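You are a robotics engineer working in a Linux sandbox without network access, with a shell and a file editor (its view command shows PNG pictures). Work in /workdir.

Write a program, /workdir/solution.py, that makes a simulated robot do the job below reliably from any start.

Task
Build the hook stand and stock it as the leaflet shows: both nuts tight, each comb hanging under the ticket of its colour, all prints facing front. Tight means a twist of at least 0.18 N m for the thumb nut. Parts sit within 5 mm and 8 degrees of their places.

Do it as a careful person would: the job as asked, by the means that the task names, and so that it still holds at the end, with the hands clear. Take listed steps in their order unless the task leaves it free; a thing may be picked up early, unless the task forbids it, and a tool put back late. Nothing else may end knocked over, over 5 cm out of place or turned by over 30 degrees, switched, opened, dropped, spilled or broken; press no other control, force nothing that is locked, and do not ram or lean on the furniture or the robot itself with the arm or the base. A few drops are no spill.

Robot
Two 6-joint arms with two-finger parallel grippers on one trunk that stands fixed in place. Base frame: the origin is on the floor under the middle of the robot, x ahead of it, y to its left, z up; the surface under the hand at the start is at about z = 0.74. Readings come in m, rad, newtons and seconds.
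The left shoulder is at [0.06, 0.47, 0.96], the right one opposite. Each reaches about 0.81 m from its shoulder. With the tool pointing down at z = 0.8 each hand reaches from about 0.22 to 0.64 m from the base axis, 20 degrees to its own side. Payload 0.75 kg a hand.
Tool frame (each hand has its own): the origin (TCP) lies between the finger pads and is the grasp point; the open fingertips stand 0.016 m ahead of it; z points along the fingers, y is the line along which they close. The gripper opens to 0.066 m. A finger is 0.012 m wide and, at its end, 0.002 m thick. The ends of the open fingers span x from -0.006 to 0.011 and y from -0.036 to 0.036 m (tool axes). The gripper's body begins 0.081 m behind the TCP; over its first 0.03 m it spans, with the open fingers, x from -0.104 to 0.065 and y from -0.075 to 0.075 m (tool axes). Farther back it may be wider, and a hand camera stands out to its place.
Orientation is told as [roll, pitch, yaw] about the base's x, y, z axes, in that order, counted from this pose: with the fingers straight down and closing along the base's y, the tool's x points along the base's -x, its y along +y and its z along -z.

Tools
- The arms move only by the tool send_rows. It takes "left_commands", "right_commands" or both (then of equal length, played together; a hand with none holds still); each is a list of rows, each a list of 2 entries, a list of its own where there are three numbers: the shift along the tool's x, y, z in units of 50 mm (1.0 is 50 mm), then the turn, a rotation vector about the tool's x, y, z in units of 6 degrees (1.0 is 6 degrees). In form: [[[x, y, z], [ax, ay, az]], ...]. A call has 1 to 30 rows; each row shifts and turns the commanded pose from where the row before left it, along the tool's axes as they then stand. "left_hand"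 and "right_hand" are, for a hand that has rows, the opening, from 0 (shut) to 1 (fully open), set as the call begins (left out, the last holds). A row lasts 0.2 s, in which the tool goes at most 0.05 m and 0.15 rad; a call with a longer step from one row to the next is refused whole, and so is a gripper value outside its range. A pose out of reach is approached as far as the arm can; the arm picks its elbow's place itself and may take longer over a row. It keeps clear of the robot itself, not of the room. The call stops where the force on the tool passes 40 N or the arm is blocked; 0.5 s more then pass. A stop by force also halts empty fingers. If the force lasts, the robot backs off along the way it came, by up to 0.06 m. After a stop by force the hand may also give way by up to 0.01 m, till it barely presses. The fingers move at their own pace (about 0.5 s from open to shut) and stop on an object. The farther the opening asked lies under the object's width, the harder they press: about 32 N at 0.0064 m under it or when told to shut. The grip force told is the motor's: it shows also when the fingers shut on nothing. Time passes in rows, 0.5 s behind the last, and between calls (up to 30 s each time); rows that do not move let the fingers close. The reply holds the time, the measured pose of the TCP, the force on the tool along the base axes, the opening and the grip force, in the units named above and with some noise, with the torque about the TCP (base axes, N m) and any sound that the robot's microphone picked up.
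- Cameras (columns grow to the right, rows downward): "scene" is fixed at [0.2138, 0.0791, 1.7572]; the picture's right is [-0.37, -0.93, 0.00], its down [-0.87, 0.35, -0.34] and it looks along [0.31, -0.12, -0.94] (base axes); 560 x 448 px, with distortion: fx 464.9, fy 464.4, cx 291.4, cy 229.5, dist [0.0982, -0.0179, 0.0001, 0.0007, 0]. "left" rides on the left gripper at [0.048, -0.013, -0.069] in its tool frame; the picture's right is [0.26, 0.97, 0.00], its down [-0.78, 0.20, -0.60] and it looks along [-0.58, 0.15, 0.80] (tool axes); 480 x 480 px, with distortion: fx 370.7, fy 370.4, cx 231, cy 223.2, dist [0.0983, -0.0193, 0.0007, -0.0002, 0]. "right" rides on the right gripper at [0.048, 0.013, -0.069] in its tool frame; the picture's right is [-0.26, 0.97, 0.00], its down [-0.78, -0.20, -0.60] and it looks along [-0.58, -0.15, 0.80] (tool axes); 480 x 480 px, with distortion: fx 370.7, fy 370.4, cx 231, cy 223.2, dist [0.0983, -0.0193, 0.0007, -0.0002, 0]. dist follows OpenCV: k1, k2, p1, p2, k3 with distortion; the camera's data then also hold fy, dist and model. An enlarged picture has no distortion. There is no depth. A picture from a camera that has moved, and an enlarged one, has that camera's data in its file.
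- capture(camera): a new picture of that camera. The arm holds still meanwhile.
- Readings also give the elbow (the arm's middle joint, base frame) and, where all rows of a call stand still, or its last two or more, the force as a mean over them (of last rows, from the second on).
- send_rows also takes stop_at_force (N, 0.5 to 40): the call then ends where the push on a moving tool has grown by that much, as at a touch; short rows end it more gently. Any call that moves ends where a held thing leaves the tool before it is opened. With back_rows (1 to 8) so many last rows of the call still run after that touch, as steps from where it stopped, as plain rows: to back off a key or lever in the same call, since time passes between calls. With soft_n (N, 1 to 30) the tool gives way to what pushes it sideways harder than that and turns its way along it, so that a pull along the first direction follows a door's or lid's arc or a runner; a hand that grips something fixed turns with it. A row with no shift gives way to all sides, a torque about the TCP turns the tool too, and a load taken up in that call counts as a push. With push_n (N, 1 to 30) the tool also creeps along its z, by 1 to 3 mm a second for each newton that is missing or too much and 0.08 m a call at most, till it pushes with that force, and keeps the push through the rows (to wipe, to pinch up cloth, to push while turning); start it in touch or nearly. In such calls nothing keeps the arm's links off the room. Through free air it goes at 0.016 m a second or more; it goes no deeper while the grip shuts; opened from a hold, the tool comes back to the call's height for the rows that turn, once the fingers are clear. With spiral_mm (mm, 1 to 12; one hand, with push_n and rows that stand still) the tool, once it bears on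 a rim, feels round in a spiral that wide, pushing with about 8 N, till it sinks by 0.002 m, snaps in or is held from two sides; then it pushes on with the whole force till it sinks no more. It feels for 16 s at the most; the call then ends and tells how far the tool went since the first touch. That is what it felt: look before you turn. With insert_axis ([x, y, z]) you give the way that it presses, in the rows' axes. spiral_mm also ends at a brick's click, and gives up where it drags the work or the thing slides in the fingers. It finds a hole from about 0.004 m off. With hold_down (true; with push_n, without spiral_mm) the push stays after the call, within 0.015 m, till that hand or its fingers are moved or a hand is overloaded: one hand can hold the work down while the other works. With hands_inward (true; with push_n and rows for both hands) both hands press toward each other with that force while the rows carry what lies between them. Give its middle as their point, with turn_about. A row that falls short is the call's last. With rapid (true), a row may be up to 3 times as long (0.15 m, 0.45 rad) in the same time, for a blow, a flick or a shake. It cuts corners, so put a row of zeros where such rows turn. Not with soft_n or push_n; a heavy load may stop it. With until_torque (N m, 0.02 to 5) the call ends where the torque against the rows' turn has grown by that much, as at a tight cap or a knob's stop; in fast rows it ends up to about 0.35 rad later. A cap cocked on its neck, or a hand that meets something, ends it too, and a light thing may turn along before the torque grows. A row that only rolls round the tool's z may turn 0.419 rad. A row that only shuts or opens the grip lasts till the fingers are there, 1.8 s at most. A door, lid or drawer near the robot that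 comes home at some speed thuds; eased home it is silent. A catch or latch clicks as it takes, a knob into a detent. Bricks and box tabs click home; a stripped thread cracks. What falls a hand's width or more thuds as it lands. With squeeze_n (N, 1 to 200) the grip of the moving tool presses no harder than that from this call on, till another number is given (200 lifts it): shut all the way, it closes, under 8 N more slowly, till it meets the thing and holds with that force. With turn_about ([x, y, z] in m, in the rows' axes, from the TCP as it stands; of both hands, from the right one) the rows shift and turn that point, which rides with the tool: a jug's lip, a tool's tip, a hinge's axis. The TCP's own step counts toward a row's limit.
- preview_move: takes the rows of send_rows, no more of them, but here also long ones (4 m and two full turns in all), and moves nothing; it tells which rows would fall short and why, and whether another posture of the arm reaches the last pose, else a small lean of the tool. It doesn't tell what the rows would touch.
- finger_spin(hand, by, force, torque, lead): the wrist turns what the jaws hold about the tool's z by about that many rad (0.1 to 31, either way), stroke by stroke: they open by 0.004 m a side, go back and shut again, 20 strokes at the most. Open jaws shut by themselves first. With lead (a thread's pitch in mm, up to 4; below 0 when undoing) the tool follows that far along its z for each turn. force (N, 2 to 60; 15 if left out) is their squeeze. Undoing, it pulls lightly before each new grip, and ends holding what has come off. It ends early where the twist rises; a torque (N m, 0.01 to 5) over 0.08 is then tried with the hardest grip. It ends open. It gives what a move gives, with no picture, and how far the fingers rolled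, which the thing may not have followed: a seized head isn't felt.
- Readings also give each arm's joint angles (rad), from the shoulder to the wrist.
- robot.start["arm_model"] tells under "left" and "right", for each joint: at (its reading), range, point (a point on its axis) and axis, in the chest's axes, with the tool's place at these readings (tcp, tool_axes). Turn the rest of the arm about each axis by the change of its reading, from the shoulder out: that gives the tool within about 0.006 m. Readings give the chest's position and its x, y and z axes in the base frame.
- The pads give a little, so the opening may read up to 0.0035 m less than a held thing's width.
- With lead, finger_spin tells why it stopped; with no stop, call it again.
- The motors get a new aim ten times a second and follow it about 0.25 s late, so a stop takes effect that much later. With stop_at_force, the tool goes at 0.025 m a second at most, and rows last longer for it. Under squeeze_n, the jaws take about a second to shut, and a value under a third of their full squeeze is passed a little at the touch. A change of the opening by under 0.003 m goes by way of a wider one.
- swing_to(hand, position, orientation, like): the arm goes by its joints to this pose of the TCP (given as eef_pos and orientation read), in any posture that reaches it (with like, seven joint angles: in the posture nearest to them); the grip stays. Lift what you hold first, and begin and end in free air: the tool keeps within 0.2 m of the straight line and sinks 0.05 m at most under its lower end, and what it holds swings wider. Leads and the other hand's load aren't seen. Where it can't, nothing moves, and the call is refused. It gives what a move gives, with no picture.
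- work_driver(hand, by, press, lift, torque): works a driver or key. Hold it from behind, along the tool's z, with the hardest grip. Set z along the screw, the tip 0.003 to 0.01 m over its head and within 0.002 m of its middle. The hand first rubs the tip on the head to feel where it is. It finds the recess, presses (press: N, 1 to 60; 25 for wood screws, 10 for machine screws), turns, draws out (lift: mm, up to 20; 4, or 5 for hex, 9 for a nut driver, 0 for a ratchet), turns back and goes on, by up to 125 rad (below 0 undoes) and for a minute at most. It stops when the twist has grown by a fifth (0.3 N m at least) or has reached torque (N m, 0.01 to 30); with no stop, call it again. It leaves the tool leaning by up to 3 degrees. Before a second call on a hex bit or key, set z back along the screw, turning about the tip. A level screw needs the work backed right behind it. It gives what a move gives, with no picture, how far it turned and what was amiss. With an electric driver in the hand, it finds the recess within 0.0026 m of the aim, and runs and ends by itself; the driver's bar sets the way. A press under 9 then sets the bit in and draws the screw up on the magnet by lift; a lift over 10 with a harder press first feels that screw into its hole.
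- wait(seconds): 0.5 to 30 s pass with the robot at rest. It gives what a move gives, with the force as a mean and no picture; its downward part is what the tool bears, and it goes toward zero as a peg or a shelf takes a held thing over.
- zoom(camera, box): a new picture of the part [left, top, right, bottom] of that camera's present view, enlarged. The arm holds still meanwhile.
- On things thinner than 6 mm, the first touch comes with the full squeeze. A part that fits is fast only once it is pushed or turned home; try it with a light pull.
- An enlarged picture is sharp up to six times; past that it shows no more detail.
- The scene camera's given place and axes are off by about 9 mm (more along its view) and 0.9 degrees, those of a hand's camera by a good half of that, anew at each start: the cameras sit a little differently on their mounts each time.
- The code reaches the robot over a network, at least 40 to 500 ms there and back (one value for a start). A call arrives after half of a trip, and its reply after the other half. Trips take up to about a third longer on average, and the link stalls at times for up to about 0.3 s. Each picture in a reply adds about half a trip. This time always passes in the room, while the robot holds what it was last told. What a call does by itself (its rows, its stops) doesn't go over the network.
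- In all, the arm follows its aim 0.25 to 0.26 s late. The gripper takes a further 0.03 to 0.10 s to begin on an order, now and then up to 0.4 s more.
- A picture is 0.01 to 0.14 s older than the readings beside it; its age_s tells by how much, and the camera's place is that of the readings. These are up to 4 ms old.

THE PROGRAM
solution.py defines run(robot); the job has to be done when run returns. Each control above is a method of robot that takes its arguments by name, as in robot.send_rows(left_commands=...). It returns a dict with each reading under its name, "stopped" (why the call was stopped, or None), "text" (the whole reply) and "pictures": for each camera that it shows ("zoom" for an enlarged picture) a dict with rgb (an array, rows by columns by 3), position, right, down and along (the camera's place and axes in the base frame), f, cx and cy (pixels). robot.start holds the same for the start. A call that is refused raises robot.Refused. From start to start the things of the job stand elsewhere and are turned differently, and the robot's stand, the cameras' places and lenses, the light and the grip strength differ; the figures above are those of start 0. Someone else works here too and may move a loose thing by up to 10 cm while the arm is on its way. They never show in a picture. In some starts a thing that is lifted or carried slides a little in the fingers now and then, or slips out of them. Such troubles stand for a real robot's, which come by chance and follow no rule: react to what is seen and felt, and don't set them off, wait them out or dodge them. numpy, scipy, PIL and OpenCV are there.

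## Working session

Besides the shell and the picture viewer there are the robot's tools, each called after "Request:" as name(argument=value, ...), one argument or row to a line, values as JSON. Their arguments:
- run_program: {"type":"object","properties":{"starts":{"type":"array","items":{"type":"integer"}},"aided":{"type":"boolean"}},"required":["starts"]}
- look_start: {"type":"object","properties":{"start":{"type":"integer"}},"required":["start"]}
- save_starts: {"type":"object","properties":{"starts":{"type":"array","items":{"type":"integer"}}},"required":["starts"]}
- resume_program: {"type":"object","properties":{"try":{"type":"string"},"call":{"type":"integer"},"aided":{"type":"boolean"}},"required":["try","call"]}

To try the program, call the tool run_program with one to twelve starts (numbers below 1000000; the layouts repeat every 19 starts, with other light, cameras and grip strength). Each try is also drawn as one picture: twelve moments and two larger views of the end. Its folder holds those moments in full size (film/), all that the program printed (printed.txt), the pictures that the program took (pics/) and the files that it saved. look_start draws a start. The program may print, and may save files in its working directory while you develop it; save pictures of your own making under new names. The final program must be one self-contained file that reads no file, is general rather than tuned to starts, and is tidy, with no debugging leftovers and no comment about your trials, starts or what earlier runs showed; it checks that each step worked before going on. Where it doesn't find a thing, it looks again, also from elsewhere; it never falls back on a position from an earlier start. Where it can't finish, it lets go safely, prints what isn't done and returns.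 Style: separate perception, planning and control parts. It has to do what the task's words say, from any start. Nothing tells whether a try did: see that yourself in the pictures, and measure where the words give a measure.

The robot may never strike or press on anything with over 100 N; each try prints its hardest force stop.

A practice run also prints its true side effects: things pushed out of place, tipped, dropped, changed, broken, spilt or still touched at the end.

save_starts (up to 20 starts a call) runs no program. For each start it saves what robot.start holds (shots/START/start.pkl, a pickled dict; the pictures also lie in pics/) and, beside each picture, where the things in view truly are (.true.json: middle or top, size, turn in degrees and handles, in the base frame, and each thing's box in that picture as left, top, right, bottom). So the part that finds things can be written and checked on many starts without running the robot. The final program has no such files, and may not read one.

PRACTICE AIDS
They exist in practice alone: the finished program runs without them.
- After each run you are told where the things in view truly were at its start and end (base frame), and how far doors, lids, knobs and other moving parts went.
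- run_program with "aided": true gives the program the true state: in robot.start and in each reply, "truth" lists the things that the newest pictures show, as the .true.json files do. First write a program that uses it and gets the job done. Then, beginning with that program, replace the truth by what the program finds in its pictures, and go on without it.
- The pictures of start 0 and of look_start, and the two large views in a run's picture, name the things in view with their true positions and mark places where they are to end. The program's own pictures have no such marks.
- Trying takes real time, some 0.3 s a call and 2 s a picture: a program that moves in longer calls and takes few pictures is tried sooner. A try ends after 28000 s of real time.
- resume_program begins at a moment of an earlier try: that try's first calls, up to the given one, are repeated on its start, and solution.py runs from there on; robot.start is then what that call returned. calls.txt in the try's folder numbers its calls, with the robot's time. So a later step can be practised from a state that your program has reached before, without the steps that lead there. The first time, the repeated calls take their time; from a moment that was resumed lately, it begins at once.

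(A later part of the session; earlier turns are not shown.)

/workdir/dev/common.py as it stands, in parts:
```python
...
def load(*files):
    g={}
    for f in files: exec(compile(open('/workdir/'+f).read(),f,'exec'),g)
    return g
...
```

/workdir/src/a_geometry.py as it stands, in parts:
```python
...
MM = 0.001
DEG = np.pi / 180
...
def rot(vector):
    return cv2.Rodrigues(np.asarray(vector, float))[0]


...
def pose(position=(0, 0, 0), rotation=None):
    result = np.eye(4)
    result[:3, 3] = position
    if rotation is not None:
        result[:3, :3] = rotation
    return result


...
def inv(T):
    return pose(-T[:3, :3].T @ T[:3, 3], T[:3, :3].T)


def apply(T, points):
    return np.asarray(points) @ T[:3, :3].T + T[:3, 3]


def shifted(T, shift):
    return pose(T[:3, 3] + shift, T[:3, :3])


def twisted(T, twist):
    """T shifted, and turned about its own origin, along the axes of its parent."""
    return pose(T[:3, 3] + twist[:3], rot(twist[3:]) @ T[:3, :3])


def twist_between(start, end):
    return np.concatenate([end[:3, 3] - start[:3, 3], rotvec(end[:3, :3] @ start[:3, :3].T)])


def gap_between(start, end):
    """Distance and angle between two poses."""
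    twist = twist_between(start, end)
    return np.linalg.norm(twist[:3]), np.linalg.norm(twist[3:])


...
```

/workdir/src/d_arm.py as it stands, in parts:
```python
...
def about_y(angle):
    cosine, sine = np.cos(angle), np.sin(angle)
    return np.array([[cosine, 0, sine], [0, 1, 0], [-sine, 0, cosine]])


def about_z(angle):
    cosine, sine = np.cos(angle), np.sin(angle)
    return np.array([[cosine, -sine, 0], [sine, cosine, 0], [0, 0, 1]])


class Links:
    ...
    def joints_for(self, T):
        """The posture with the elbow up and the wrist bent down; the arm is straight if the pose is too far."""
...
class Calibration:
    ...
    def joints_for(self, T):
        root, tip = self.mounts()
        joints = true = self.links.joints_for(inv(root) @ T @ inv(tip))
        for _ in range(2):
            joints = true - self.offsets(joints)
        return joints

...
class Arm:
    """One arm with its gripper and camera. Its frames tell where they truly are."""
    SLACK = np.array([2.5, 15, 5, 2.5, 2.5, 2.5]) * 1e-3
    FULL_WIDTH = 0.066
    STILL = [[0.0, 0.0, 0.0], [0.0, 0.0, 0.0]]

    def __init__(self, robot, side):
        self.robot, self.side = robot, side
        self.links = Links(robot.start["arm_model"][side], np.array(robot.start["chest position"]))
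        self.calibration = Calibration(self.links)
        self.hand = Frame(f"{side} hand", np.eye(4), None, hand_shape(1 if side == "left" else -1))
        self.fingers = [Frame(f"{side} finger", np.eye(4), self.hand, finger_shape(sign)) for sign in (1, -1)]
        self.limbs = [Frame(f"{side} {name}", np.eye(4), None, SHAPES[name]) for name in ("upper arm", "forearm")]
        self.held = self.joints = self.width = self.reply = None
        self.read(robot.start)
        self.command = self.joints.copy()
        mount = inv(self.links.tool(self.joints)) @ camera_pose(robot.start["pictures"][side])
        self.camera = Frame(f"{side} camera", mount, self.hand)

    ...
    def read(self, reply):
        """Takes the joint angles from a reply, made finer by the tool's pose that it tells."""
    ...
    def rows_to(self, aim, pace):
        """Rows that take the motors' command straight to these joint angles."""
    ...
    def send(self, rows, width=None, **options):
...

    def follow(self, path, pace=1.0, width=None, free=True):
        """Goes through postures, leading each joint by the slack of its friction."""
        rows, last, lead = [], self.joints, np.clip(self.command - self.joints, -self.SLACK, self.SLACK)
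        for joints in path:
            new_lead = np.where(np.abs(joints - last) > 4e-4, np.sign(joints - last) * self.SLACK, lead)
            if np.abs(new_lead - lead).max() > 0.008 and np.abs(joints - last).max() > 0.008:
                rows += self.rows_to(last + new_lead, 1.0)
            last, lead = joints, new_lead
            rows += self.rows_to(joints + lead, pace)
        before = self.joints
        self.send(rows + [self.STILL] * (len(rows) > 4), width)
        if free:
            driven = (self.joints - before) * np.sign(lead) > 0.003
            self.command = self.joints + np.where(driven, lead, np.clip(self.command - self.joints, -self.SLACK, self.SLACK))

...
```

```bash
cd /workdir; cat runs/009_start8/printed.txt
```

```text
long           8.8 [ -2.3   1.2   4.3  -7.8 -13.4   6.6] [ -0.8  -2.5  -0.7 -10.   -1.9  -1.7] [-12.7, 17.0, -2.6] [0.26, 0.06, -0.07]
time_s: 8.8
left_eef_pos: [0.4008, -0.0975, 0.9807]
left_orientation: [0.688, -0.002, -3.14]
left_ft_force: [-12.7, 17.0, -2.6]
left_wrist_torque: [0.26, 0.06, -0.07]
left_width: 0.0659
left_gripper_force: 0.1
left_joint angles: [0.913, 0.803, 0.0, 0.737, 0.457, 1.072, -2.339]
left_elbow: [0.2153, 0.2657, 1.1256]
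right_eef_pos: [0.2481, -0.4207, 1.0484]
right_orientation: [0.016, -0.004, -0.003]
right_ft_force: [6.1, 2.8, 0.7]
right_wrist_torque: [-0.03, -0.18, -0.04]
right_width: 0.0663
right_gripper_force: 0.1
right_joint angles: [0.243, -0.553, 0.0, 2.119, 0.014, 1.571, 0.244]
right_elbow: [-0.0453, -0.4956, 1.245]
left joints allow a turn about the tool's z of: [0.698, -5.411]
chest position: [-0.0001, 0.0001, 0.9601]
chest axes: [[1.0, 0.0, 0.0], [0.0, 1.0, 0.0], [0.0, 0.0, 1.0]]
still          10.1 [ -1.6   0.5   5.9  -8.7 -11.9   6.6] [-0.9 -2.  -0.9 -8.8  0.2 -1.7] [-7.5, 9.8, -0.5] [0.27, 0.09, -0.12]
still          11.4 [ -1.9   0.4   6.3  -7.7 -13.2   4.5] [-0.8 -2.1 -1.  -8.9  0.2  0.2] [-6.7, 8.4, -1.0] [0.25, 0.07, -0.12]
wait           17.1 [-1.4 -0.1  4.8 -6.4 -9.7  4.3] [-0.7 -1.6 -0.5 -7.1  0.  -0.6] [-5.1, 5.7, -0.7] [0.21, 0.07, -0.09]
dither z       19.1 [  1.1 -11.7  19.6  -8.5 -11.    5.5] [-0.8  0.8  1.5 -6.8  2.2  1.5] [-3.9, 6.4, -0.1] [0.01, -0.03, 0.0]
dither z       21.0 [  0.4 -12.7  18.5  -6.5 -10.5   4.5] [-0.9  0.7  2.4 -6.9  0.2  1.4] [6.7, -8.0, 4.0] [0.13, -0.02, -0.02]
dither z       22.9 [  1.4 -10.8   6.   -6.5  -6.3   3. ] [  0.2   0.    5.8 -12.3  -3.1   1.7] [7.7, -10.7, 4.5] [0.28, 0.07, -0.12]
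dither roll    24.8 [  0.7 -11.8  11.9  -7.7  -7.7  -4.7] [ -0.7   0.2   4.3 -10.1   5.1   7.5] [0.0, -0.1, 1.3] [0.14, 0.03, -0.07]
dither roll    26.8 [  0.8 -11.5  10.5  -7.5  -6.7  -5.1] [ -0.6   0.2   4.6 -10.2   5.    7.6] [-4.9, 5.8, -1.2] [-0.09, -0.11, 0.06]
dither rx      28.8 [  4.5 -32.5  36.2 -14.4 -26.5  13.1] [  0.9   1.8  10.5 -24.9  -8.8   5.7] [10.8, -14.0, 3.0] [0.24, 0.11, -0.1]
dither rx      30.7 [  5.5 -32.2  27.8 -14.6 -18.9   8.9] [  1.2   2.   13.  -26.   -6.9   6.7] [11.4, -15.2, 2.7] [0.25, 0.11, -0.06]
long           34.1 [ -2.1 -27.9  10.9  14.3   5.9 -14.5] [ -3.6   3.4   9.5   4.9 -15.9  10.3] [12.8, -5.3, 0.9] [-0.18, -0.21, -0.04]
time_s: 34.1
left_eef_pos: [0.5036, 0.2966, 0.9905]
left_orientation: [0.246, -0.005, -1.581]
left_ft_force: [12.8, -5.3, 0.9]
left_wrist_torque: [-0.18, -0.21, -0.04]
left_width: 0.0659
left_gripper_force: 0.1
left_joint angles: [0.41, 0.262, 0.0, 1.477, -0.098, 1.176, -1.143]
left_elbow: [0.184, 0.4162, 1.2318]
right_eef_pos: [0.2468, -0.4211, 1.0485]
right_orientation: [0.016, -0.004, -0.003]
right_ft_force: [2.0, 1.5, -0.6]
right_wrist_torque: [0.0, -0.06, -0.03]
right_width: 0.0663
right_gripper_force: 0.0
right_joint angles: [0.241, -0.559, 0.0, 2.121, 0.016, 1.573, 0.243]
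right_elbow: [-0.0466, -0.4954, 1.2461]
left joints allow a turn about the tool's z of: [1.92, -4.189]
chest position: [-0.0001, 0.0001, 0.9601]
chest axes: [[1.0, 0.0, 0.0], [0.0, 1.0, 0.0], [0.0, 0.0, 1.0]]
still          35.5 [ -3.8 -26.4   6.8   9.9   3.3 -10.5] [ -2.8   1.3  10.2  -0.1 -18.9   5.2] [13.3, -6.2, 0.4] [-0.11, -0.14, -0.01]
still          36.8 [ -4.  -25.5   5.5  10.    3.7 -10.7] [ -2.6   1.1  10.2  -0.1 -18.9   5.2] [11.8, -4.9, 0.8] [-0.11, -0.08, -0.02]
wait           42.5 [ -4.9 -23.8   4.4  10.6   1.3 -10. ] [ -2.    0.5   9.9  -0.1 -20.8   3.2] [8.9, -3.6, 0.1] [-0.07, -0.08, -0.05]
dither z       44.5 [ -4.7 -22.1   0.5   9.4   5.2  -8.1] [ -1.8   0.3  10.2  -0.  -18.8   2.2] [8.6, -4.2, -0.8] [-0.19, -0.22, -0.05]
dither z       46.4 [ -4.2 -21.1  -3.6   8.7   7.9  -5.2] [ -1.3   0.2  11.    0.  -18.9   0.2] [6.3, -1.3, -2.5] [-0.18, -0.21, -0.05]
dither z       48.4 [ -4.  -20.2  -3.8   8.6   7.3  -5. ] [ -1.1   0.2  10.7  -0.  -18.8   0.2] [5.6, -1.2, -3.0] [-0.16, -0.21, -0.03]
dither roll    50.3 [ -2.7 -20.8  -1.    7.1  -2.   -7.5] [  0.   -0.   10.4  -5.  -24.7   3.2] [-1.7, 2.0, -5.3] [-0.06, -0.27, -0.08]
dither roll    52.2 [ -2.  -18.9  -1.8   8.   -0.8 -10.9] [  0.2   0.5   9.7  -4.1 -22.8   7.2] [2.2, -0.7, -3.8] [-0.04, -0.21, -0.06]
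dither rx      54.1 [ -7.5 -19.4   5.4  16.3  -3.9 -15.1] [ -1.2  -0.1   7.8   3.9 -22.7   4.2] [13.2, -4.6, 2.2] [0.05, 0.22, -0.02]
dither rx      56.0 [ -7.1 -18.8   7.5  15.6  -9.1 -16.3] [ -0.7  -0.3   7.    1.9 -24.7   5.2] [10.6, -4.7, 3.9] [0.02, 0.28, 0.03]
long           63.8 [  0.3   4.7  -1.1 -12.9  -7.1   8.7] [ -0.3  -2.1  -1.  -10.1   3.   -3.6] [-9.3, 13.2, -0.7] [0.2, 0.04, -0.07]
still          65.2 [  1.2   3.9   0.  -11.5  -4.4   3.3] [-0.1 -1.2 -1.3 -7.   7.1  0.3] [-5.5, 5.8, 0.5] [0.28, 0.12, -0.1]
still          66.5 [  1.3   3.4   0.3 -11.4  -4.2   3. ] [-0.1 -1.1 -1.1 -7.   7.1  0.5] [-3.8, 5.9, 0.8] [0.24, 0.08, -0.12]
wait           72.2 [  2.1   1.8   1.6 -11.7  -3.5   3.7] [ 0.1 -0.6 -0.6 -7.   7.1  0.5] [-2.9, 3.9, 0.5] [0.19, 0.09, -0.04]
dither z       74.1 [ 3.1 -2.1 -4.7 -8.5  2.2 -2. ] [ 0.8 -0.   3.7 -9.   5.1  3.5] [6.9, -8.6, 4.0] [0.26, 0.08, -0.11]
dither z       76.0 [ 3.4 -3.   2.7 -9.   1.  -1. ] [ 0.4  0.8  1.5 -5.   8.1  3.5] [-6.7, 8.0, -1.2] [-0.19, -0.15, 0.12]
dither z       78.0 [ 3.4 -3.9  3.9 -9.   0.7 -0.9] [ 0.3  0.9  1.6 -5.   8.1  3.5] [-1.7, 1.8, -0.1] [-0.01, -0.04, 0.05]
dither roll    80.0 [  2.9  -4.7  -1.   -5.5  -0.2 -10. ] [ 1.   0.4  3.9 -7.9  7.2 10.5] [6.4, -7.7, 3.6] [0.25, 0.07, -0.17]
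dither roll    81.9 [ 2.7 -4.   2.2 -9.7 -6.6 -0.1] [  1.   -0.4   3.1 -12.1   3.1   5.5] [-11.2, 14.4, -3.0] [-0.19, -0.08, 0.07]
dither rx      83.9 [  5.3 -26.3  10.7 -12.4  -8.6   4.2] [  1.5   1.2  14.8 -26.1  -6.9   5.7] [11.7, -16.2, 3.0] [0.24, 0.12, -0.11]
dither rx      85.8 [  4.6 -28.4   6.6 -11.9  -7.7   1.4] [  1.4   0.6  17.7 -30.1  -8.9   6.7] [13.3, -17.2, 2.3] [0.22, 0.06, -0.1]
long           93.4 [ -0.6 -29.2   5.4  12.    4.1 -12.8] [ -2.    3.   12.   -0.1 -22.8  10.2] [12.9, -6.5, 0.6] [-0.15, -0.17, -0.05]
still          94.8 [ -0.3 -25.6   0.6   8.8   4.   -6.7] [ -1.    2.1  11.9  -2.1 -22.8   5.2] [9.7, -4.2, -0.7] [-0.11, -0.03, -0.02]
still          96.1 [ -0.9 -25.7   1.4   9.9   1.7  -7.7] [ -0.8   1.9  11.8  -2.  -24.7   5.2] [11.4, -4.7, 0.1] [-0.1, -0.13, -0.05]
wait           101.8 [ -0.6 -21.8  -1.    8.6   1.6  -5.2] [ -0.2   1.5  10.7  -2.  -22.8   3.2] [8.2, -3.4, -0.5] [-0.09, -0.05, 0.01]
dither z       103.7 [ -0.9 -20.8  -1.7   8.6   1.4  -5.5] [  0.    1.3  10.5  -2.  -22.8   3.2] [3.0, -1.2, -3.2] [-0.18, -0.28, -0.02]
dither z       105.7 [ -2.6 -19.7  -3.   10.2   4.3  -8.2] [ -0.4   0.9  10.3  -0.1 -20.8   4.1] [5.6, -3.1, -2.2] [-0.08, -0.16, -0.01]
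dither z       107.6 [ -2.9 -19.7  -2.3  10.3   3.8  -8.6] [ -0.5   0.8  10.1  -0.1 -20.8   4.1] [7.9, -3.6, -1.5] [-0.13, -0.22, -0.02]
dither roll    109.5 [ -3.  -19.4  -2.    8.6   0.4 -13.9] [ -0.1   0.2  10.   -4.1 -22.7   9.1] [5.5, -2.1, -1.6] [0.05, 0.04, 0.01]
dither roll    111.4 [ -2.5 -18.3  -2.8   7.7   2.8  -6.9] [ -0.3   0.4   9.6  -2.  -19.8   3.2] [7.6, -4.0, -0.6] [0.07, 0.16, 0.02]
dither rx      113.3 [ -6.9 -18.3   8.9  15.1  -6.9 -12.6] [ -1.4  -0.    6.2   3.9 -20.8   2.2] [10.1, -3.7, 2.8] [0.02, 0.26, 0.04]
dither rx      115.3 [ -6.2 -17.9   4.3  13.5  -3.3 -14.4] [ -1.   -0.1   7.4   1.9 -20.8   5.2] [11.6, -4.5, 2.6] [0.07, 0.27, 0.01]
{'stopped': None, 'text': 'every row is in reach', 'every row is in reach': '', 'truth': [{'name': 'hook stand base', 'centre': [0.543, 0.086, 0.762], 'size': [0.34, 0.145, 0.044], 'yaw': -89.0, 'tilt': 0, 'foot_top_z': [0.74, 0.784]}, {'name': 'upright', 'centre': [0.605, 0.345, 0.829], 'size': [0.02, 0.02, 0.166], 'yaw': -90.0, 'tilt': 0, 'foot_top_z': [0.746, 0.912]}, {'name': 'upright', 'centre': [0.605, 0.405, 0.829], 'size': [0.02, 0.02, 0.166], 'yaw': -90.0, 'tilt': 0, 'foot_top_z': [0.746, 0.912]}, {'name': 'dotted back panel', 'centre': [0.47, 0.48, 0.812], 'size': [0.262, 0.003, 0.132], 'yaw': 0.0, 'tilt': 0, 'foot_top_z': [0.746, 0.878]}, {'name': 'hook bar', 'centre': [0.396, 0.1, 0.751], 'size': [0.328, 0.02, 0.023], 'yaw': -91.0, 'tilt': 0, 'foot_top_z': [0.74, 0.763]}, {'name': 'display hook', 'centre': [0.384, -0.133, 0.779], 'size': [0.028, 0.099, 0.04], 'yaw': -90.0, 'tilt': 0, 'foot_top_z': [0.759, 0.799]}, {'name': 'green comb', 'centre': [0.597, -0.235, 0.801], 'size': [0.052, 0.006, 0.11], 'yaw': -90.0, 'tilt': 2, 'foot_top_z': [0.746, 0.856]}, {'name': 'green ticket', 'centre': [0.415, 0.34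, 0.766], 'size': [0.046, 0.003, 0.041], 'yaw': -90.0, 'tilt': 0, 'foot_top_z': [0.746, 0.787]}, {'name': 'display hook', 'centre': [0.384, -0.185, 0.779], 'size': [0.028, 0.099, 0.04], 'yaw': -90.0, 'tilt': 0, 'foot_top_z': [0.759, 0.799]}, {'name': 'pink comb', 'centre': [0.517, -0.155, 0.801], 'size': [0.052, 0.006, 0.11], 'yaw': -90.0, 'tilt': 2, 'foot_top_z': [0.746, 0.856]}, {'name': 'pink ticket', 'centre': [0.495, 0.34, 0.766], 'size': [0.046, 0.003, 0.041], 'yaw': -90.0, 'tilt': 0, 'foot_top_z': [0.746, 0.787]}, {'name': 'display hook', 'centre': [0.384, -0.237, 0.779], 'size': [0.028, 0.099, 0.04], 'yaw': -90.0, 'tilt': 0, 'foot_top_z': [0.759, 0.799]}, {'name': 'orange comb', 'centre': [0.597, -0.155, 0.801], 'size': [0.052, 0.006, 0.11], 'yaw': -90.0, 'tilt': 2, 'foot_top_z': [0.746, 0.856]}, {'name': 'orange ticket', 'centre': [0.415, 0.41, 0.766], 'size': [0.046, 0.003, 0.041], 'yaw': -90.0, 'tilt': 0, 'foot_top_z': [0.746, 0.787]}, {'name': 'display hook', 'centre': [0.384, -0.289, 0.779], 'size': [0.028, 0.099, 0.04], 'yaw': -90.0, 'tilt': 0, 'foot_top_z': [0.759, 0.799]}, {'name': 'purple comb', 'centre': [0.517, -0.235, 0.801], 'size': [0.052, 0.006, 0.11], 'yaw': -90.0, 'tilt': 2, 'foot_top_z': [0.746, 0.856]}], 'pictures': {}}
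turn 0 1       116.5 [ -3.9 -13.7  -4.5   8.6   3.6  -8.4] [ -0.1  -0.2   8.    0.  -16.8   3.2] [0.3, -0.5, -3.4] [-0.05, -0.23, -0.01]
turn 0 1       117.3 [ -2.2  -9.1 -11.9   4.9  12.6  -5.1] [ 0.1 -0.1  7.9  0.  -9.8  3.2] [0.1, 0.1, -3.5] [-0.07, -0.26, -0.01]
turn 0 1       118.3 [ -1.2  -3.5 -15.8   5.1   9.8  -4.3] [  1.8  -0.3   6.7  -0.1 -10.8   3.2] [-6.9, 2.8, -5.5] [-0.04, -0.26, -0.03]
turn 0 1       119.2 [ -1.    1.9 -19.6   6.6  15.3  -5.9] [ 2.   0.1  5.2  3.9 -4.9  5.2] [-7.6, 2.9, -5.6] [-0.05, -0.27, -0.01]
turn 0 1       120.1 [  0.8   7.  -12.1   1.2   8.   -1.8] [1.7 0.  0.5 2.  2.1 3.2] [-7.2, 2.8, -3.5] [-0.07, -0.26, -0.04]
turn 0 1       121.1 [-1.   9.5 -9.6  7.8  2.6 -5.1] [ 2.4  0.1 -1.2  7.  -0.8  3.2] [-11.6, 4.6, -4.6] [-0.05, -0.3, 0.02]
turn 0 1       122.0 [  0.4  12.7 -14.5   4.5   6.1  -4. ] [ 2.9 -0.1 -1.3  5.   2.2  4.2] [-12.7, 4.8, -4.0] [-0.06, -0.28, 0.0]
turn 0 -1      122.9 [-1.4  8.2 -6.3 10.1 -3.9 -6.4] [ 2.9  0.1 -1.4  7.  -5.8  3.2] [-8.4, 3.9, -1.8] [0.09, 0.03, 0.04]
turn 0 -1      123.8 [ -3.5   3.2   1.3  12.1  -3.6 -10.9] [ 0.8  0.3 -1.6  8.9 -3.8  5.2] [-0.1, -0.2, 2.3] [0.04, 0.22, 0.0]
turn 0 -1      124.8 [ -4.6  -2.9   2.8  11.7  -2.3 -11.9] [-0.2  0.1  0.7  7.  -6.7  5.2] [7.2, -2.3, 4.0] [0.05, 0.35, 0.0]
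turn 0 -1      125.7 [-6.  -6.3  5.9 10.5 -3.6 -4.1] [-1.1 -0.5  1.3  7.  -7.7 -3.8] [7.0, -2.6, 4.5] [0.05, 0.34, 0.02]
turn 0 -1      126.7 [-6.5 -9.8  4.9 10.9 -5.7 -7.1] [ -0.7  -0.9   3.4   4.  -13.9  -1.8] [8.0, -3.1, 5.0] [0.06, 0.3, 0.03]
turn 0 -1      127.6 [ -4.7 -15.7   5.3  11.2  -4.3  -5.2] [ -0.9   0.2   6.    3.  -17.8  -1.8] [10.1, -4.3, 3.2] [0.07, 0.26, 0.01]
turn 0 -1      128.6 [ -5.2 -20.    0.2  11.4  -0.1  -5.5] [ -0.7  -0.1   9.6   1.1 -22.7  -1.8] [11.8, -5.2, 2.7] [0.05, 0.24, -0.02]
turn 1 1       129.5 [ -3.1 -16.3  -6.4   8.3   8.   -3.8] [ -0.4   0.3   9.7   0.7 -16.9   0.2] [1.9, 0.6, -3.0] [-0.17, -0.24, -0.04]
turn 1 1       130.4 [ -6.3 -14.4  -8.1  14.9  11.   -9.8] [ -0.5   0.1   9.4   6.5 -16.8   2.2] [1.6, 0.3, -3.4] [-0.18, -0.23, 0.01]
turn 1 1       131.4 [ -5.3 -11.5  -8.8  10.3   5.6 -12.6] [  0.5  -0.8   8.4   0.3 -17.9   6. ] [-4.1, 3.7, -5.3] [-0.19, -0.26, -0.04]
turn 1 1       132.3 [ -6.2  -9.5 -10.1  14.3   9.1  -6.5] [  0.4  -0.4   7.9   7.  -15.8  -0.9] [-1.9, 1.5, -3.7] [-0.15, -0.17, -0.04]
turn 1 1       133.3 [ -5.2  -7.  -11.8   8.8   5.6  -7. ] [  1.2  -1.4   7.3   0.8 -16.    1. ] [-4.2, 2.4, -5.2] [-0.18, -0.21, -0.04]
turn 1 1       134.2 [ -8.6  -4.7 -13.9  17.5   9.9 -15.2] [  1.1  -1.3   7.    8.4 -15.9   4.9] [-2.5, 1.6, -4.0] [-0.13, -0.21, -0.02]
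turn 1 1       135.2 [ -6.5  -1.7 -13.2   9.9   6.5  -5.1] [  1.4  -1.9   5.3   4.2 -12.2  -2. ] [-7.0, 2.9, -5.1] [-0.2, -0.22, -0.04]
turn 1 -1      136.1 [-1.1 -4.1 -7.9  3.4  0.4 -2.7] [  1.6  -0.6   4.7  -2.5 -12.1   1.1] [0.4, -0.2, -1.7] [0.16, 0.25, 0.07]
turn 1 -1      137.0 [-0.7 -6.4 -4.2  9.5 -4.9 -0.8] [  2.2   0.5   4.9   1.8 -18.   -2.1] [0.7, -2.0, 0.9] [0.17, 0.21, 0.04]
turn 1 -1      137.9 [  2.6  -8.9  -0.5   1.2 -10.2   5.2] [  2.1   0.5   4.8  -5.9 -17.9  -4.1] [1.3, -1.5, 0.1] [0.15, 0.21, 0.06]
turn 1 -1      138.9 [ -1.3 -10.3  -0.6   9.8   0.3  -9.1] [  0.3   1.2   5.3   2.2 -13.9   6.1] [10.2, -5.5, 4.0] [0.17, 0.24, 0.06]
turn 1 -1      139.8 [  1.4 -11.8   1.1   3.3  -3.1  -3.6] [  0.4   1.2   5.4  -3.6 -13.9   4.1] [9.7, -5.4, 3.0] [0.2, 0.25, 0.04]
turn 1 -1      140.8 [  0.4 -14.1   3.9   7.6  -7.2  -3.9] [  0.6   1.4   5.8  -1.3 -18.9   2.1] [3.0, -2.1, -0.9] [0.13, 0.12, 0.04]
turn 1 -1      141.7 [ -1.  -16.3   4.2   6.1  -0.3  -2.2] [ -1.1   1.2   6.4  -0.  -13.8   0.2] [11.3, -5.6, 2.3] [0.14, 0.24, 0.03]
turn 2 1       142.6 [ -1.  -16.6   4.3   5.9  -0.2  -1.4] [ -1.2   1.2   6.5  -0.  -13.8  -0.6] [10.1, -3.7, 2.1] [0.05, 0.3, 0.04]
turn 2 1       143.5 [ -1.6 -16.    2.8   7.6   1.5   2.7] [ -1.1   1.2   6.7   2.9 -13.8  -5.3] [10.4, -5.0, 2.2] [0.06, 0.28, 0.12]
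turn 2 1       144.5 [ -2.  -14.4  -0.    6.4   1.    1.3] [ -0.5   0.5   6.9   0.8 -14.8  -4.1] [1.4, -0.5, -2.5] [-0.18, -0.23, -0.01]
turn 2 1       145.4 [ -1.6 -15.2   1.5   5.7  -1.1   6.4] [ -0.5   0.5   6.8   0.8 -15.7  -8.8] [7.1, -2.4, 1.0] [0.08, 0.3, 0.08]
turn 2 1       146.3 [ -1.9 -15.2   1.8   6.6  -0.8  -2.5] [ -0.6   0.6   6.7  -0.3 -15.5  -0.6] [7.6, -3.8, 0.8] [0.15, 0.28, 0.07]
turn 2 1       147.2 [ -1.4 -14.3   0.2   5.3   3.6   4.6] [ -1.    0.8   6.6   1.9 -11.7  -6.3] [6.7, -3.6, 2.7] [0.17, 0.27, 0.04]
turn 2 1       148.2 [ -1.9 -13.6  -0.7   5.6   4.1   2.9] [ -0.9   0.6   6.6   1.8 -11.6  -5.1] [2.6, -1.0, -2.6] [-0.16, -0.26, 0.0]
turn 2 -1      149.1 [ -2.7 -14.1   0.3   8.6   2.7  -6.7] [ -0.8   0.7   6.6   1.7 -13.7   2.7] [5.3, -2.5, 1.2] [0.17, 0.2, 0.1]
turn 2 -1      150.0 [ -4.5 -14.3   1.   12.3   1.5 -15.2] [ -0.8   0.5   6.6   2.6 -15.7   8.4] [8.6, -4.1, 2.9] [0.17, 0.23, -0.04]
turn 2 -1      150.9 [ -4.4 -14.1   0.4  11.8   1.7  -8.6] [ -0.7   0.4   6.7   3.7 -15.8   2.2] [7.5, -2.7, 0.0] [-0.01, -0.07, -0.05]
turn 2 -1      151.8 [ -4.6 -14.    0.4  12.3   1.6 -14.8] [ -0.7   0.4   6.6   2.7 -15.8   7.9] [1.5, -1.1, -1.2] [-0.02, -0.08, -0.05]
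turn 2 -1      152.8 [ -4.2 -12.5  -1.6  11.3   3.9  -9.6] [ -0.6   0.4   6.5   3.8 -13.9   3.7] [9.4, -4.2, 2.1] [0.11, 0.15, -0.01]
turn 2 -1      153.7 [ -4.5 -13.3  -0.4  11.8   1.6 -16.1] [ -0.5   0.3   6.6   1.8 -15.8   9.4] [8.2, -3.1, 1.9] [0.12, 0.16, 0.02]
turn 2 -1      154.6 [ -4.8 -13.2  -0.7  12.6   2.  -11.1] [ -0.5   0.3   6.6   3.9 -15.8   4.2] [3.1, -1.6, -0.1] [0.04, 0.09, -0.01]
shift 0 1      155.6 [ -4.3 -11.5  -2.7  12.4   2.4 -10.6] [  0.    0.3   6.5   3.9 -15.8   4.2] [4.1, -1.8, 1.0] [0.05, 0.1, -0.01]
shift 0 1      156.5 [-3.6 -9.2 -6.3 11.3  5.4 -9.3] [  0.4   0.3   6.5   3.9 -13.8   4.2] [4.1, -1.8, -0.5] [0.06, 0.05, -0.05]
shift 0 1      157.4 [-2.6 -8.6 -6.5 11.1  4.8 -8.3] [  0.7   0.6   6.3   3.9 -13.9   4.2] [-3.0, 0.3, -2.6] [0.04, -0.08, 0.0]
shift 0 1      158.4 [-2.4 -7.5 -7.4 11.1  4.6 -8.1] [  1.    0.6   6.1   3.9 -13.8   4.2] [-2.1, -0.1, -3.1] [0.02, -0.09, 0.01]
shift 0 1      159.3 [-2.1 -6.5 -8.3 11.   4.5 -7.8] [  1.3   0.6   5.9   4.  -13.8   4.2] [-3.0, 0.8, -3.2] [-0.04, -0.13, 0.01]
shift 0 1      160.3 [ -1.9  -3.7 -11.3  11.7   7.   -6.3] [  1.7   0.7   5.5   5.9 -11.9   3.2] [-4.8, 2.0, -4.0] [-0.05, -0.19, -0.03]
shift 0 1      161.2 [ -1.7  -2.8 -11.5  11.6   6.4  -6.2] [  1.9   0.7   5.2   5.9 -11.9   3.2] [-4.1, 0.5, -3.2] [-0.03, -0.19, -0.03]
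shift 0 1      162.1 [ -1.2  -1.3 -13.2  11.1   7.4  -5.5] [  2.2   0.7   5.    5.9 -10.9   3.2] [-7.7, 2.6, -3.9] [-0.08, -0.2, -0.07]
shift 0 -1     163.1 [-1.8 -2.9 -9.8 11.3  5.8 -6.3] [  1.6   0.7   4.7   5.9 -10.8   3.2] [-4.7, 1.7, -4.4] [-0.13, -0.27, -0.04]
shift 0 -1     164.0 [-3.4 -4.5 -5.9 10.4  3.1 -6.1] [  0.8  -0.    4.2   5.  -10.8   1.2] [1.3, -0.6, -0.6] [0.07, 0.01, 0.04]
shift 0 -1     164.9 [-3.8 -5.7 -4.2 10.1  2.5 -4.6] [  0.4  -0.1   4.2   5.1 -10.8  -0.7] [2.1, -1.5, -0.1] [-0.02, -0.01, -0.01]
shift 0 -1     165.9 [-4.4 -6.7 -2.3 10.3  1.8 -5.3] [  0.   -0.2   4.1   5.1 -10.8  -0.7] [2.9, -1.1, -1.0] [0.02, -0.01, 0.03]
shift 0 -1     166.8 [-4.8 -8.  -0.6 10.4  1.3 -5.8] [ -0.4  -0.2   4.1   5.1 -10.8  -0.7] [1.9, -1.3, -0.2] [0.04, 0.02, -0.04]
shift 0 -1     167.7 [-5.2 -9.2  1.2 10.5  0.8 -6.2] [ -0.8  -0.2   4.1   5.1 -10.8  -0.7] [5.5, -1.9, 0.8] [-0.05, -0.12, -0.02]
shift 0 -1     168.6 [ -5.5 -10.1   2.5  10.6   0.4  -6.6] [ -1.1  -0.2   4.1   5.1 -10.8  -0.7] [4.5, -1.8, -0.2] [-0.05, -0.12, -0.02]
shift 0 -1     169.6 [ -6.  -10.9   3.7  10.7   0.1  -7.1] [ -1.4  -0.3   4.1   5.1 -10.8  -0.7] [5.6, -1.2, 0.5] [-0.04, -0.1, -0.03]
shift 1 1      170.5 [ -5.  -11.2   3.8  10.5   0.1  -6.1] [ -1.3   0.1   4.2   5.1 -10.8  -0.7] [7.7, -3.4, 2.6] [0.06, 0.14, 0.01]
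shift 1 1      171.4 [ -4.1 -11.1   3.3  10.7   0.6  -7.2] [ -1.1   0.5   4.3   5.  -10.8   1.3] [7.5, -2.9, 1.5] [0.07, 0.14, 0.01]
shift 1 1      172.3 [ -3.2 -11.5   3.1  10.5   1.   -6.2] [ -1.    0.9   4.5   5.  -10.9   1.3] [7.9, -3.0, 1.9] [0.08, 0.13, -0.03]
shift 1 1      173.3 [ -2.6 -12.8   5.   11.2  -1.4  -5.9] [ -0.9   1.3   4.6   5.  -12.8   1.3] [6.5, -2.9, 0.8] [0.05, -0.02, -0.01]
shift 1 1      174.2 [ -1.8 -12.9   5.1  11.   -1.4  -5. ] [ -0.8   1.6   4.6   5.  -12.7   1.2] [5.3, -3.0, 1.1] [0.02, -0.02, 0.0]
shift 1 1      175.1 [ -1.2 -12.8   3.7  10.3  -0.4  -2.3] [ -0.6   1.7   5.    5.  -12.8  -0.7] [9.5, -5.1, 3.2] [0.08, 0.12, 0.06]
shift 1 1      176.1 [ -0.3 -13.2   3.5  10.1  -0.   -1.2] [ -0.5   2.1   5.2   5.  -12.8  -0.7] [9.8, -4.4, 2.7] [0.08, 0.1, 0.02]
shift 1 1      177.0 [ -1.8 -14.3   5.2   9.3  -2.   -3.9] [ -0.9   1.3   5.2   3.1 -13.8   0.3] [5.8, -3.2, 1.6] [0.12, 0.16, 0.01]
shift 1 -1     177.9 [ -2.8 -13.3   3.9   9.5  -1.6  -4.9] [ -0.8   0.8   5.2   3.  -13.8   0.3] [9.1, -3.5, 3.1] [0.12, 0.23, 0.02]
shift 1 -1     178.8 [ -3.8 -12.4   2.3   9.7  -0.7  -5.8] [ -0.7   0.3   5.3   3.  -13.8   0.3] [8.2, -3.2, 3.2] [0.13, 0.12, 0.02]
shift 1 -1     179.8 [ -4.6 -11.7   0.5   9.9   0.3  -6.6] [ -0.6  -0.1   5.5   3.  -13.8   0.3] [9.8, -4.0, 3.8] [0.11, 0.22, -0.03]
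shift 1 -1     180.7 [ -5.2 -10.6  -1.4  10.    1.2  -7.2] [ -0.4  -0.5   5.6   3.1 -13.8   0.3] [8.7, -3.3, 2.1] [0.11, 0.17, 0.02]
shift 1 -1     181.7 [-6.2 -9.7 -3.  10.2  2.  -8.2] [ -0.3  -1.    5.7   3.  -13.8   0.3] [4.0, -1.8, -1.1] [0.02, -0.01, -0.02]
shift 1 -1     182.6 [ -7.2  -9.   -3.6  10.7   2.2 -10.2] [ -0.3  -1.4   5.6   3.  -13.8   1.2] [5.6, -2.3, 1.9] [0.12, 0.18, -0.01]
shift 1 -1     183.5 [-6.7 -8.6 -4.2 10.4  2.3 -8.7] [ -0.1  -1.3   5.6   3.1 -13.8   0.3] [3.9, -0.8, -0.3] [-0.01, -0.03, -0.05]
shift 1 -1     184.4 [-7.2 -7.7 -6.2 10.5  3.3 -9. ] [  0.1  -1.6   5.8   3.  -13.8   0.3] [3.7, -1.0, 0.0] [0.0, 0.0, -0.06]
shift 2 1      185.3 [-6.3 -7.5 -6.8 12.   4.5 -8.2] [  0.3  -0.9   5.9   5.  -13.8   0.2] [-0.9, 1.3, -4.1] [-0.02, -0.1, -0.06]
shift 2 1      186.3 [-6.  -7.5 -7.5 11.9  5.1 -7.8] [  0.4  -0.8   6.1   5.  -13.8   0.2] [-0.4, 0.4, -3.9] [-0.12, -0.29, 0.01]
shift 2 1      187.2 [-5.5 -8.4 -6.5 10.9  2.4 -7.4] [  0.6  -0.9   6.3   3.  -15.8   0.2] [-4.4, 2.8, -5.1] [-0.12, -0.3, -0.03]
shift 2 1      188.1 [-5.8 -8.  -7.5 11.9  5.5 -7.6] [  0.3  -0.7   6.3   5.  -13.8   0.2] [-4.6, 1.9, -5.1] [-0.12, -0.25, -0.03]
shift 2 1      189.0 [-5.2 -8.1 -7.7  9.9  5.  -6.6] [  0.4  -0.8   6.4   3.  -13.8   0.3] [-4.7, 2.0, -5.1] [-0.1, -0.27, 0.0]
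shift 2 1      189.9 [-5.7 -7.5 -9.2 11.8  6.7 -7.2] [  0.5  -0.7   6.6   5.  -13.8   0.2] [-4.9, 1.9, -3.2] [-0.08, -0.28, -0.02]
shift 2 1      190.9 [-5.8 -8.1 -8.7 11.8  6.9 -7.4] [  0.3  -0.7   6.7   5.  -13.8   0.2] [-3.6, 0.3, -3.9] [-0.1, -0.19, -0.01]
shift 2 1      191.8 [-5.7 -7.9 -9.6 11.7  7.6 -7.2] [  0.4  -0.7   6.9   5.  -13.8   0.2] [-0.6, 0.4, -3.8] [-0.08, -0.25, -0.01]
shift 2 -1     192.7 [-5.4 -8.2 -7.2 11.8  5.5 -7.1] [  0.3  -0.5   6.3   5.  -13.8   0.2] [-0.1, 0.5, -2.7] [-0.08, -0.24, -0.01]
shift 2 -1     193.7 [-5.1 -6.8 -7.5 10.9  6.  -6.5] [  0.3  -0.5   5.7   5.  -11.9   0.2] [0.6, 0.0, -1.2] [-0.01, -0.09, -0.05]
shift 2 -1     194.7 [-4.9 -6.7 -6.  10.9  4.4 -6.5] [  0.3  -0.4   5.2   5.  -11.9   0.3] [1.2, -1.3, -1.1] [0.0, -0.12, 0.03]
shift 2 -1     195.6 [-4.9 -6.4 -4.7 11.   2.9 -6.7] [  0.3  -0.4   4.7   5.  -11.9   0.3] [3.7, -0.3, -0.5] [0.0, 0.05, 0.03]
shift 2 -1     196.6 [-4.9 -6.2 -3.6 11.   1.6 -6.8] [  0.3  -0.4   4.3   5.  -11.9   0.3] [4.4, -1.9, 2.0] [0.14, 0.27, 0.01]
shift 2 -1     197.5 [-4.8 -5.7 -3.  11.   0.5 -6.9] [  0.4  -0.4   3.9   5.  -11.8   0.3] [4.6, -2.3, 1.6] [0.1, 0.24, -0.03]
shift 2 -1     198.4 [-4.8 -5.5 -2.  11.1 -0.7 -7. ] [  0.4  -0.4   3.5   5.  -11.8   0.3] [4.0, -1.9, 1.3] [0.1, 0.26, 0.02]
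shift 2 -1     199.3 [-5.3 -5.6 -0.6 12.7 -0.1 -7.8] [  0.   -0.2   3.1   7.  -10.8   0.3] [5.7, -2.8, 3.0] [0.12, 0.26, 0.02]
```

```bash
cd /workdir; python3 - <<'E'
p='/workdir/src/d_arm.py'; s=open(p).read()
i=s.index('    def follow(self')
s=s[:i]+'''    def lead_for(self, change):
        """Joints that turn back must first take up the slack of their friction; gives what that adds."""
        before, self.lead = self.lead, np.where(np.abs(change) > 5e-4, np.sign(change) * self.SLACK, self.lead)
        return self.lead - before

    def follow(self, path, pace=1.0, width=None):
        """Goes through postures. A short way starts from the present command, so that its lag is made up for."""
        rows, last, lag = [], self.joints, self.command - self.joints - self.lead
        for joints in path:
            if np.abs(self.lead_for(joints - last)).max() > 0.01 and np.abs(joints - last).max() > 0.01:
                rows += self.rows_to(last + lag + self.lead, 1.0)
            lag = lag * np.exp(-np.sum((joints - last) ** 2))
            rows += self.rows_to(joints + lag + self.lead, pace)
            last = joints
        self.send(rows + [self.STILL] * (len(rows) > 4), width)

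    def line(self, *poses):
        """Postures along straight lines from the hand's place through these poses."""
        path, last = [], self.hand.world
        for T in poses:
            twist = twist_between(last, T)
            count = int(max(np.linalg.norm(twist[:3]) / 0.02, np.linalg.norm(twist[3:]) / 0.1)) + 1
            path += [self.calibration.joints_for(twisted(last, twist * k / count)) for k in range(1, count + 1)]
            last = T
        return path

    def step_to(self, T, point, pace=0.5):
        """A short move that puts a point of the hand right and leaves a slight lean as it is."""
        now = self.hand.world
        turn = twist_between(now, T)[3:]
        rotation = rot(turn * (np.linalg.norm(turn) > self.LEAN)) @ now[:3, :3]
        self.follow(self.line(pose(apply(T, point) - rotation @ point, rotation)), pace)
'''
s=s.replace("SLACK = np.array([2.5, 15, 5, 2.5, 2.5, 2.5]) * 1e-3","SLACK = np.array([2.0, 15, 4, 2, 2, 2]) * 1e-3\n    LEAN = 0.5 * DEG")
s=s.replace("        self.command = self.joints.copy()\n        mount","        self.command, self.lead = self.joints.copy(), np.zeros(6)\n        mount")
s=s.replace("                self.command = self.joints.copy()\n","                self.command, self.lead = self.joints.copy(), np.zeros(6)\n")
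open(p,'w').write(s)
E
cat > exp/e7.py <<'E'
import pickle,time
def run(robot):
    np.set_printoptions(precision=1,suppress=True,linewidth=200)
    L=Arm(robot,'left'); R=Arm(robot,'right'); log=[]
    def P(x,y,z,tilt=0,az=0,roll=0): return pose((x,y,z),about_z(az*DEG)@about_y(np.pi-tilt*DEG)@about_z(roll*DEG))
    R.follow([R.calibration.joints_for(P(.25,-.42,1.05))])
    rng=np.random.default_rng(1); A=L
    for it,T in enumerate((P(.40,.15,.96),P(.40,-.1,.96,40,-90,90),P(.5,.3,.96,15,0,90),P(.38,0,.96,30,-90,90))):
        pt=inv(T)[:3,:3]@[0,0,-.04]
        A.follow([A.calibration.joints_for(shifted(T,[0,0,.03]))])
        for mode,sl in enumerate(([2,15,4,2,2,2],[2,15,0,0,0,0],[0,15,0,0,0,0])):
          A.SLACK=np.array(sl)*1e-3; A.lead=np.clip(A.lead,-A.SLACK,A.SLACK)
          for k in range(3):
            T2=twisted(T,np.r_[rng.normal(0,1.5,3)*MM,rng.normal(0,.6,3)*DEG]); E=[]
            for h in (30,16,12,9,6,3,0,-6):
                G=shifted(T2,[0,0,h*MM]); A.step_to(G,pt); E.append(np.r_[(apply(A.hand.world,pt)-apply(G,pt))*1e3,gap_between(G,A.hand.world)[1]*1e3])
            log.append((it,mode,np.array(E)))
    pickle.dump(log,open('log.pkl','wb'))
E
cat src/a_geometry.py src/b_parts.py src/c_vision.py src/d_arm.py exp/e7.py > solution.py
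```

```text
(no output)
```

Request:
run_program(
  starts=[1,8],
  aided=true,
)

```text
start 1: the program ran to its end; ended at 271 s after 293 calls; force stops 0; side effects: none; picture: runs/010_start1/film.png
truly, at the start (base frame, m): hook stand base middle [0.464, -0.115, 0.762], turned -89.0 degrees; upright middle [0.555, 0.145, 0.829], turned -90.0 degrees; upright middle [0.555, 0.205, 0.829], turned -90.0 degrees; dotted back panel middle [0.42, 0.28, 0.812], turned 0.0 degrees; hook bar middle [0.358, -0.092, 0.751], turned 92.0 degrees; display hook middle [0.334, -0.333, 0.779], turned -90.0 degrees; green comb middle [0.547, -0.435, 0.801], turned -90.0 degrees; green ticket middle [0.365, 0.14, 0.766], turned -90.0 degrees; display hook middle [0.334, -0.385, 0.779], turned -90.0 degrees; pink comb middle [0.467, -0.355, 0.801], turned -90.0 degrees; pink ticket middle [0.445, 0.14, 0.766], turned -90.0 degrees; display hook middle [0.334, -0.437, 0.779], turned -90.0 degrees; orange comb middle [0.547, -0.355, 0.801], turned -90.0 degrees; orange ticket middle [0.365, 0.21, 0.766], turned -90.0 degrees; display hook middle [0.334, -0.489, 0.779], turned -90.0 degrees; purple comb middle [0.467, -0.435, 0.801], turned -90.0 degrees
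truly, at the end (base frame, m): hook stand base middle [0.464, -0.115, 0.762], turned -89.0 degrees; upright middle [0.555, 0.145, 0.829], turned -90.0 degrees; upright middle [0.555, 0.205, 0.829], turned -90.0 degrees; dotted back panel middle [0.42, 0.28, 0.812], turned 0.0 degrees; hook bar middle [0.358, -0.092, 0.751], turned 92.0 degrees; display hook middle [0.334, -0.333, 0.779], turned -90.0 degrees; green comb middle [0.547, -0.435, 0.801], turned -90.0 degrees; green ticket middle [0.365, 0.14, 0.766], turned -90.0 degrees; display hook middle [0.334, -0.385, 0.779], turned -90.0 degrees; pink comb middle [0.467, -0.355, 0.801], turned -90.0 degrees; pink ticket middle [0.445, 0.14, 0.766], turned -90.0 degrees; display hook middle [0.334, -0.437, 0.779], turned -90.0 degrees; orange comb middle [0.547, -0.355, 0.801], turned -90.0 degrees; orange ticket middle [0.365, 0.21, 0.766], turned -90.0 degrees; display hook middle [0.334, -0.489, 0.779], turned -90.0 degrees; purple comb middle [0.467, -0.435, 0.801], turned -90.0 degrees

start 8: the program ran to its end; ended at 312 s after 293 calls; force stops 0; side effects: none; picture: runs/010_start8/film.png
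truly, at the start (base frame, m): hook stand base middle [0.543, 0.086, 0.762], turned -89.0 degrees; upright middle [0.605, 0.345, 0.829], turned -90.0 degrees; upright middle [0.605, 0.405, 0.829], turned -90.0 degrees; dotted back panel middle [0.47, 0.48, 0.812], turned 0.0 degrees; hook bar middle [0.396, 0.1, 0.751], turned -91.0 degrees; display hook middle [0.384, -0.133, 0.779], turned -90.0 degrees; green comb middle [0.597, -0.235, 0.801], turned -90.0 degrees; green ticket middle [0.415, 0.34, 0.766], turned -90.0 degrees; display hook middle [0.384, -0.185, 0.779], turned -90.0 degrees; pink comb middle [0.517, -0.155, 0.801], turned -90.0 degrees; pink ticket middle [0.495, 0.34, 0.766], turned -90.0 degrees; display hook middle [0.384, -0.237, 0.779], turned -90.0 degrees; orange comb middle [0.597, -0.155, 0.801], turned -90.0 degrees; orange ticket middle [0.415, 0.41, 0.766], turned -90.0 degrees; display hook middle [0.384, -0.289, 0.779], turned -90.0 degrees; purple comb middle [0.517, -0.235, 0.801], turned -90.0 degrees
truly, at the end (base frame, m): hook stand base middle [0.543, 0.086, 0.762], turned -89.0 degrees; upright middle [0.605, 0.345, 0.829], turned -90.0 degrees; upright middle [0.605, 0.405, 0.829], turned -90.0 degrees; dotted back panel middle [0.47, 0.48, 0.812], turned 0.0 degrees; hook bar middle [0.396, 0.1, 0.751], turned -91.0 degrees; display hook middle [0.384, -0.133, 0.779], turned -90.0 degrees; green comb middle [0.597, -0.235, 0.801], turned -90.0 degrees; green ticket middle [0.415, 0.34, 0.766], turned -90.0 degrees; display hook middle [0.384, -0.185, 0.779], turned -90.0 degrees; pink comb middle [0.517, -0.155, 0.801], turned -90.0 degrees; pink ticket middle [0.495, 0.34, 0.766], turned -90.0 degrees; display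 hook middle [0.384, -0.237, 0.779], turned -90.0 degrees; orange comb middle [0.597, -0.155, 0.801], turned -90.0 degrees; orange ticket middle [0.415, 0.41, 0.766], turned -90.0 degrees; display hook middle [0.384, -0.289, 0.779], turned -90.0 degrees; purple comb middle [0.517, -0.235, 0.801], turned -90.0 degrees
```

```bash
cd /workdir; cat > /tmp/t.py <<'E'
import pickle,glob,numpy as np
np.set_printoptions(precision=2,suppress=True,linewidth=200)
log=sum([pickle.load(open(f,'rb')) for f in glob.glob('runs/010_*/log.pkl')],[])
for it in range(4):
  for mode in range(3):
    E=np.array([e for i,m,e in log if i==it and m==mode])
    print(it,mode,'lat',np.sqrt((E[:,:,:2]**2).sum(2).mean(0)),'z',np.sqrt((E[:,:,2]**2).mean(0)),'rot',E[:,:,3].mean(0).round(0))
print(log[0][2].T); print(log[10][2].T)
E
python3 /tmp/t.py
```

```text
0 0 lat [2.01 1.09 0.69 0.69 0.96 0.84 0.83 1.16] z [5.79 3.63 1.09 0.37 1.09 1.52 0.79 1.61] rot [11.  6.  7.  8.  7.  6.  7.  8.]
0 1 lat [2.61 2.38 0.78 0.6  0.72 0.82 1.02 0.97] z [7.47 5.51 1.92 1.06 1.92 1.61 2.24 1.35] rot [14.  7.  7.  7.  7.  6.  5.  5.]
0 2 lat [2.61 2.32 1.53 0.81 1.16 0.86 1.16 0.89] z [9.39 5.59 2.74 1.44 2.   0.69 0.43 0.73] rot [17.  9.  8.  8.  9.  6.  5.  6.]
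1 0 lat [1.41 1.24 0.68 0.97 1.04 1.18 1.04 1.02] z [6.35 2.27 3.41 2.73 1.75 1.36 3.11 4.01] rot [8. 8. 8. 6. 7. 6. 6. 5.]
1 1 lat [1.65 0.96 1.17 0.86 1.09 1.31 0.94 1.23] z [6.66 5.67 3.77 2.96 3.17 3.12 2.14 3.07] rot [8. 7. 8. 4. 6. 4. 7. 6.]
1 2 lat [1.69 1.65 1.53 1.19 1.36 1.69 1.42 1.56] z [6.17 5.1  4.95 3.41 2.49 2.8  2.77 4.48] rot [ 8.  6. 10.  6.  5.  6.  7.  8.]
2 0 lat [2.04 1.22 0.83 0.4  0.6  0.77 0.48 1.19] z [5.05 3.85 1.31 1.53 0.66 1.02 0.51 1.34] rot [11.  7.  6.  6.  6.  4.  5.  4.]
2 1 lat [3.34 2.98 0.89 1.38 0.58 1.4  0.85 1.1 ] z [9.08 6.69 1.47 0.6  1.36 1.33 0.35 1.38] rot [18. 10.  9.  7.  7.  5.  6.  7.]
2 2 lat [3.67 1.97 2.13 1.12 0.58 1.44 1.09 0.71] z [9.25 6.36 2.47 1.42 1.27 1.06 1.16 0.68] rot [16.  7.  9.  6.  7.  6.  6.  7.]
3 0 lat [1.51 1.32 0.86 0.56 1.02 1.01 0.93 0.75] z [8.07 3.6  1.03 2.24 2.05 2.31 1.82 1.09] rot [15.  8.  5.  7.  8.  9.  6.  6.]
3 1 lat [2.88 2.27 1.22 0.94 0.74 0.95 1.17 1.31] z [10.54  5.13  1.67  2.65  2.7   1.41  1.52  1.59] rot [17.  7.  7.  7.  8.  5.  5.  4.]
3 2 lat [3.04 1.85 1.41 0.73 1.16 1.05 1.29 1.12] z [11.46  5.17  2.5   2.36  2.32  2.32  1.47  1.38] rot [19.  6.  9.  8.  8.  8.  8.  7.]
[[ 1.   -0.11 -0.11  0.29 -0.8   0.98  0.44  0.08]
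 [-3.03 -1.31 -0.21  0.29  1.16 -0.85 -0.17 -0.76]
 [-3.09  1.91  0.31 -0.29  0.6   1.81  0.41  0.4 ]
 [ 3.36  5.52  5.53  9.94  5.35  7.61  6.83  7.69]]
[[-1.18  0.58 -0.19  0.83 -0.26 -0.58  0.08 -0.06]
 [-1.3   0.9  -0.86 -0.9   0.5   0.46  0.08 -0.03]
 [-6.43  2.28  7.58  3.67 -1.43 -0.63  2.37 -0.43]
 [ 9.35 10.04 14.4  11.19  4.84  8.38  5.09  7.63]]
```

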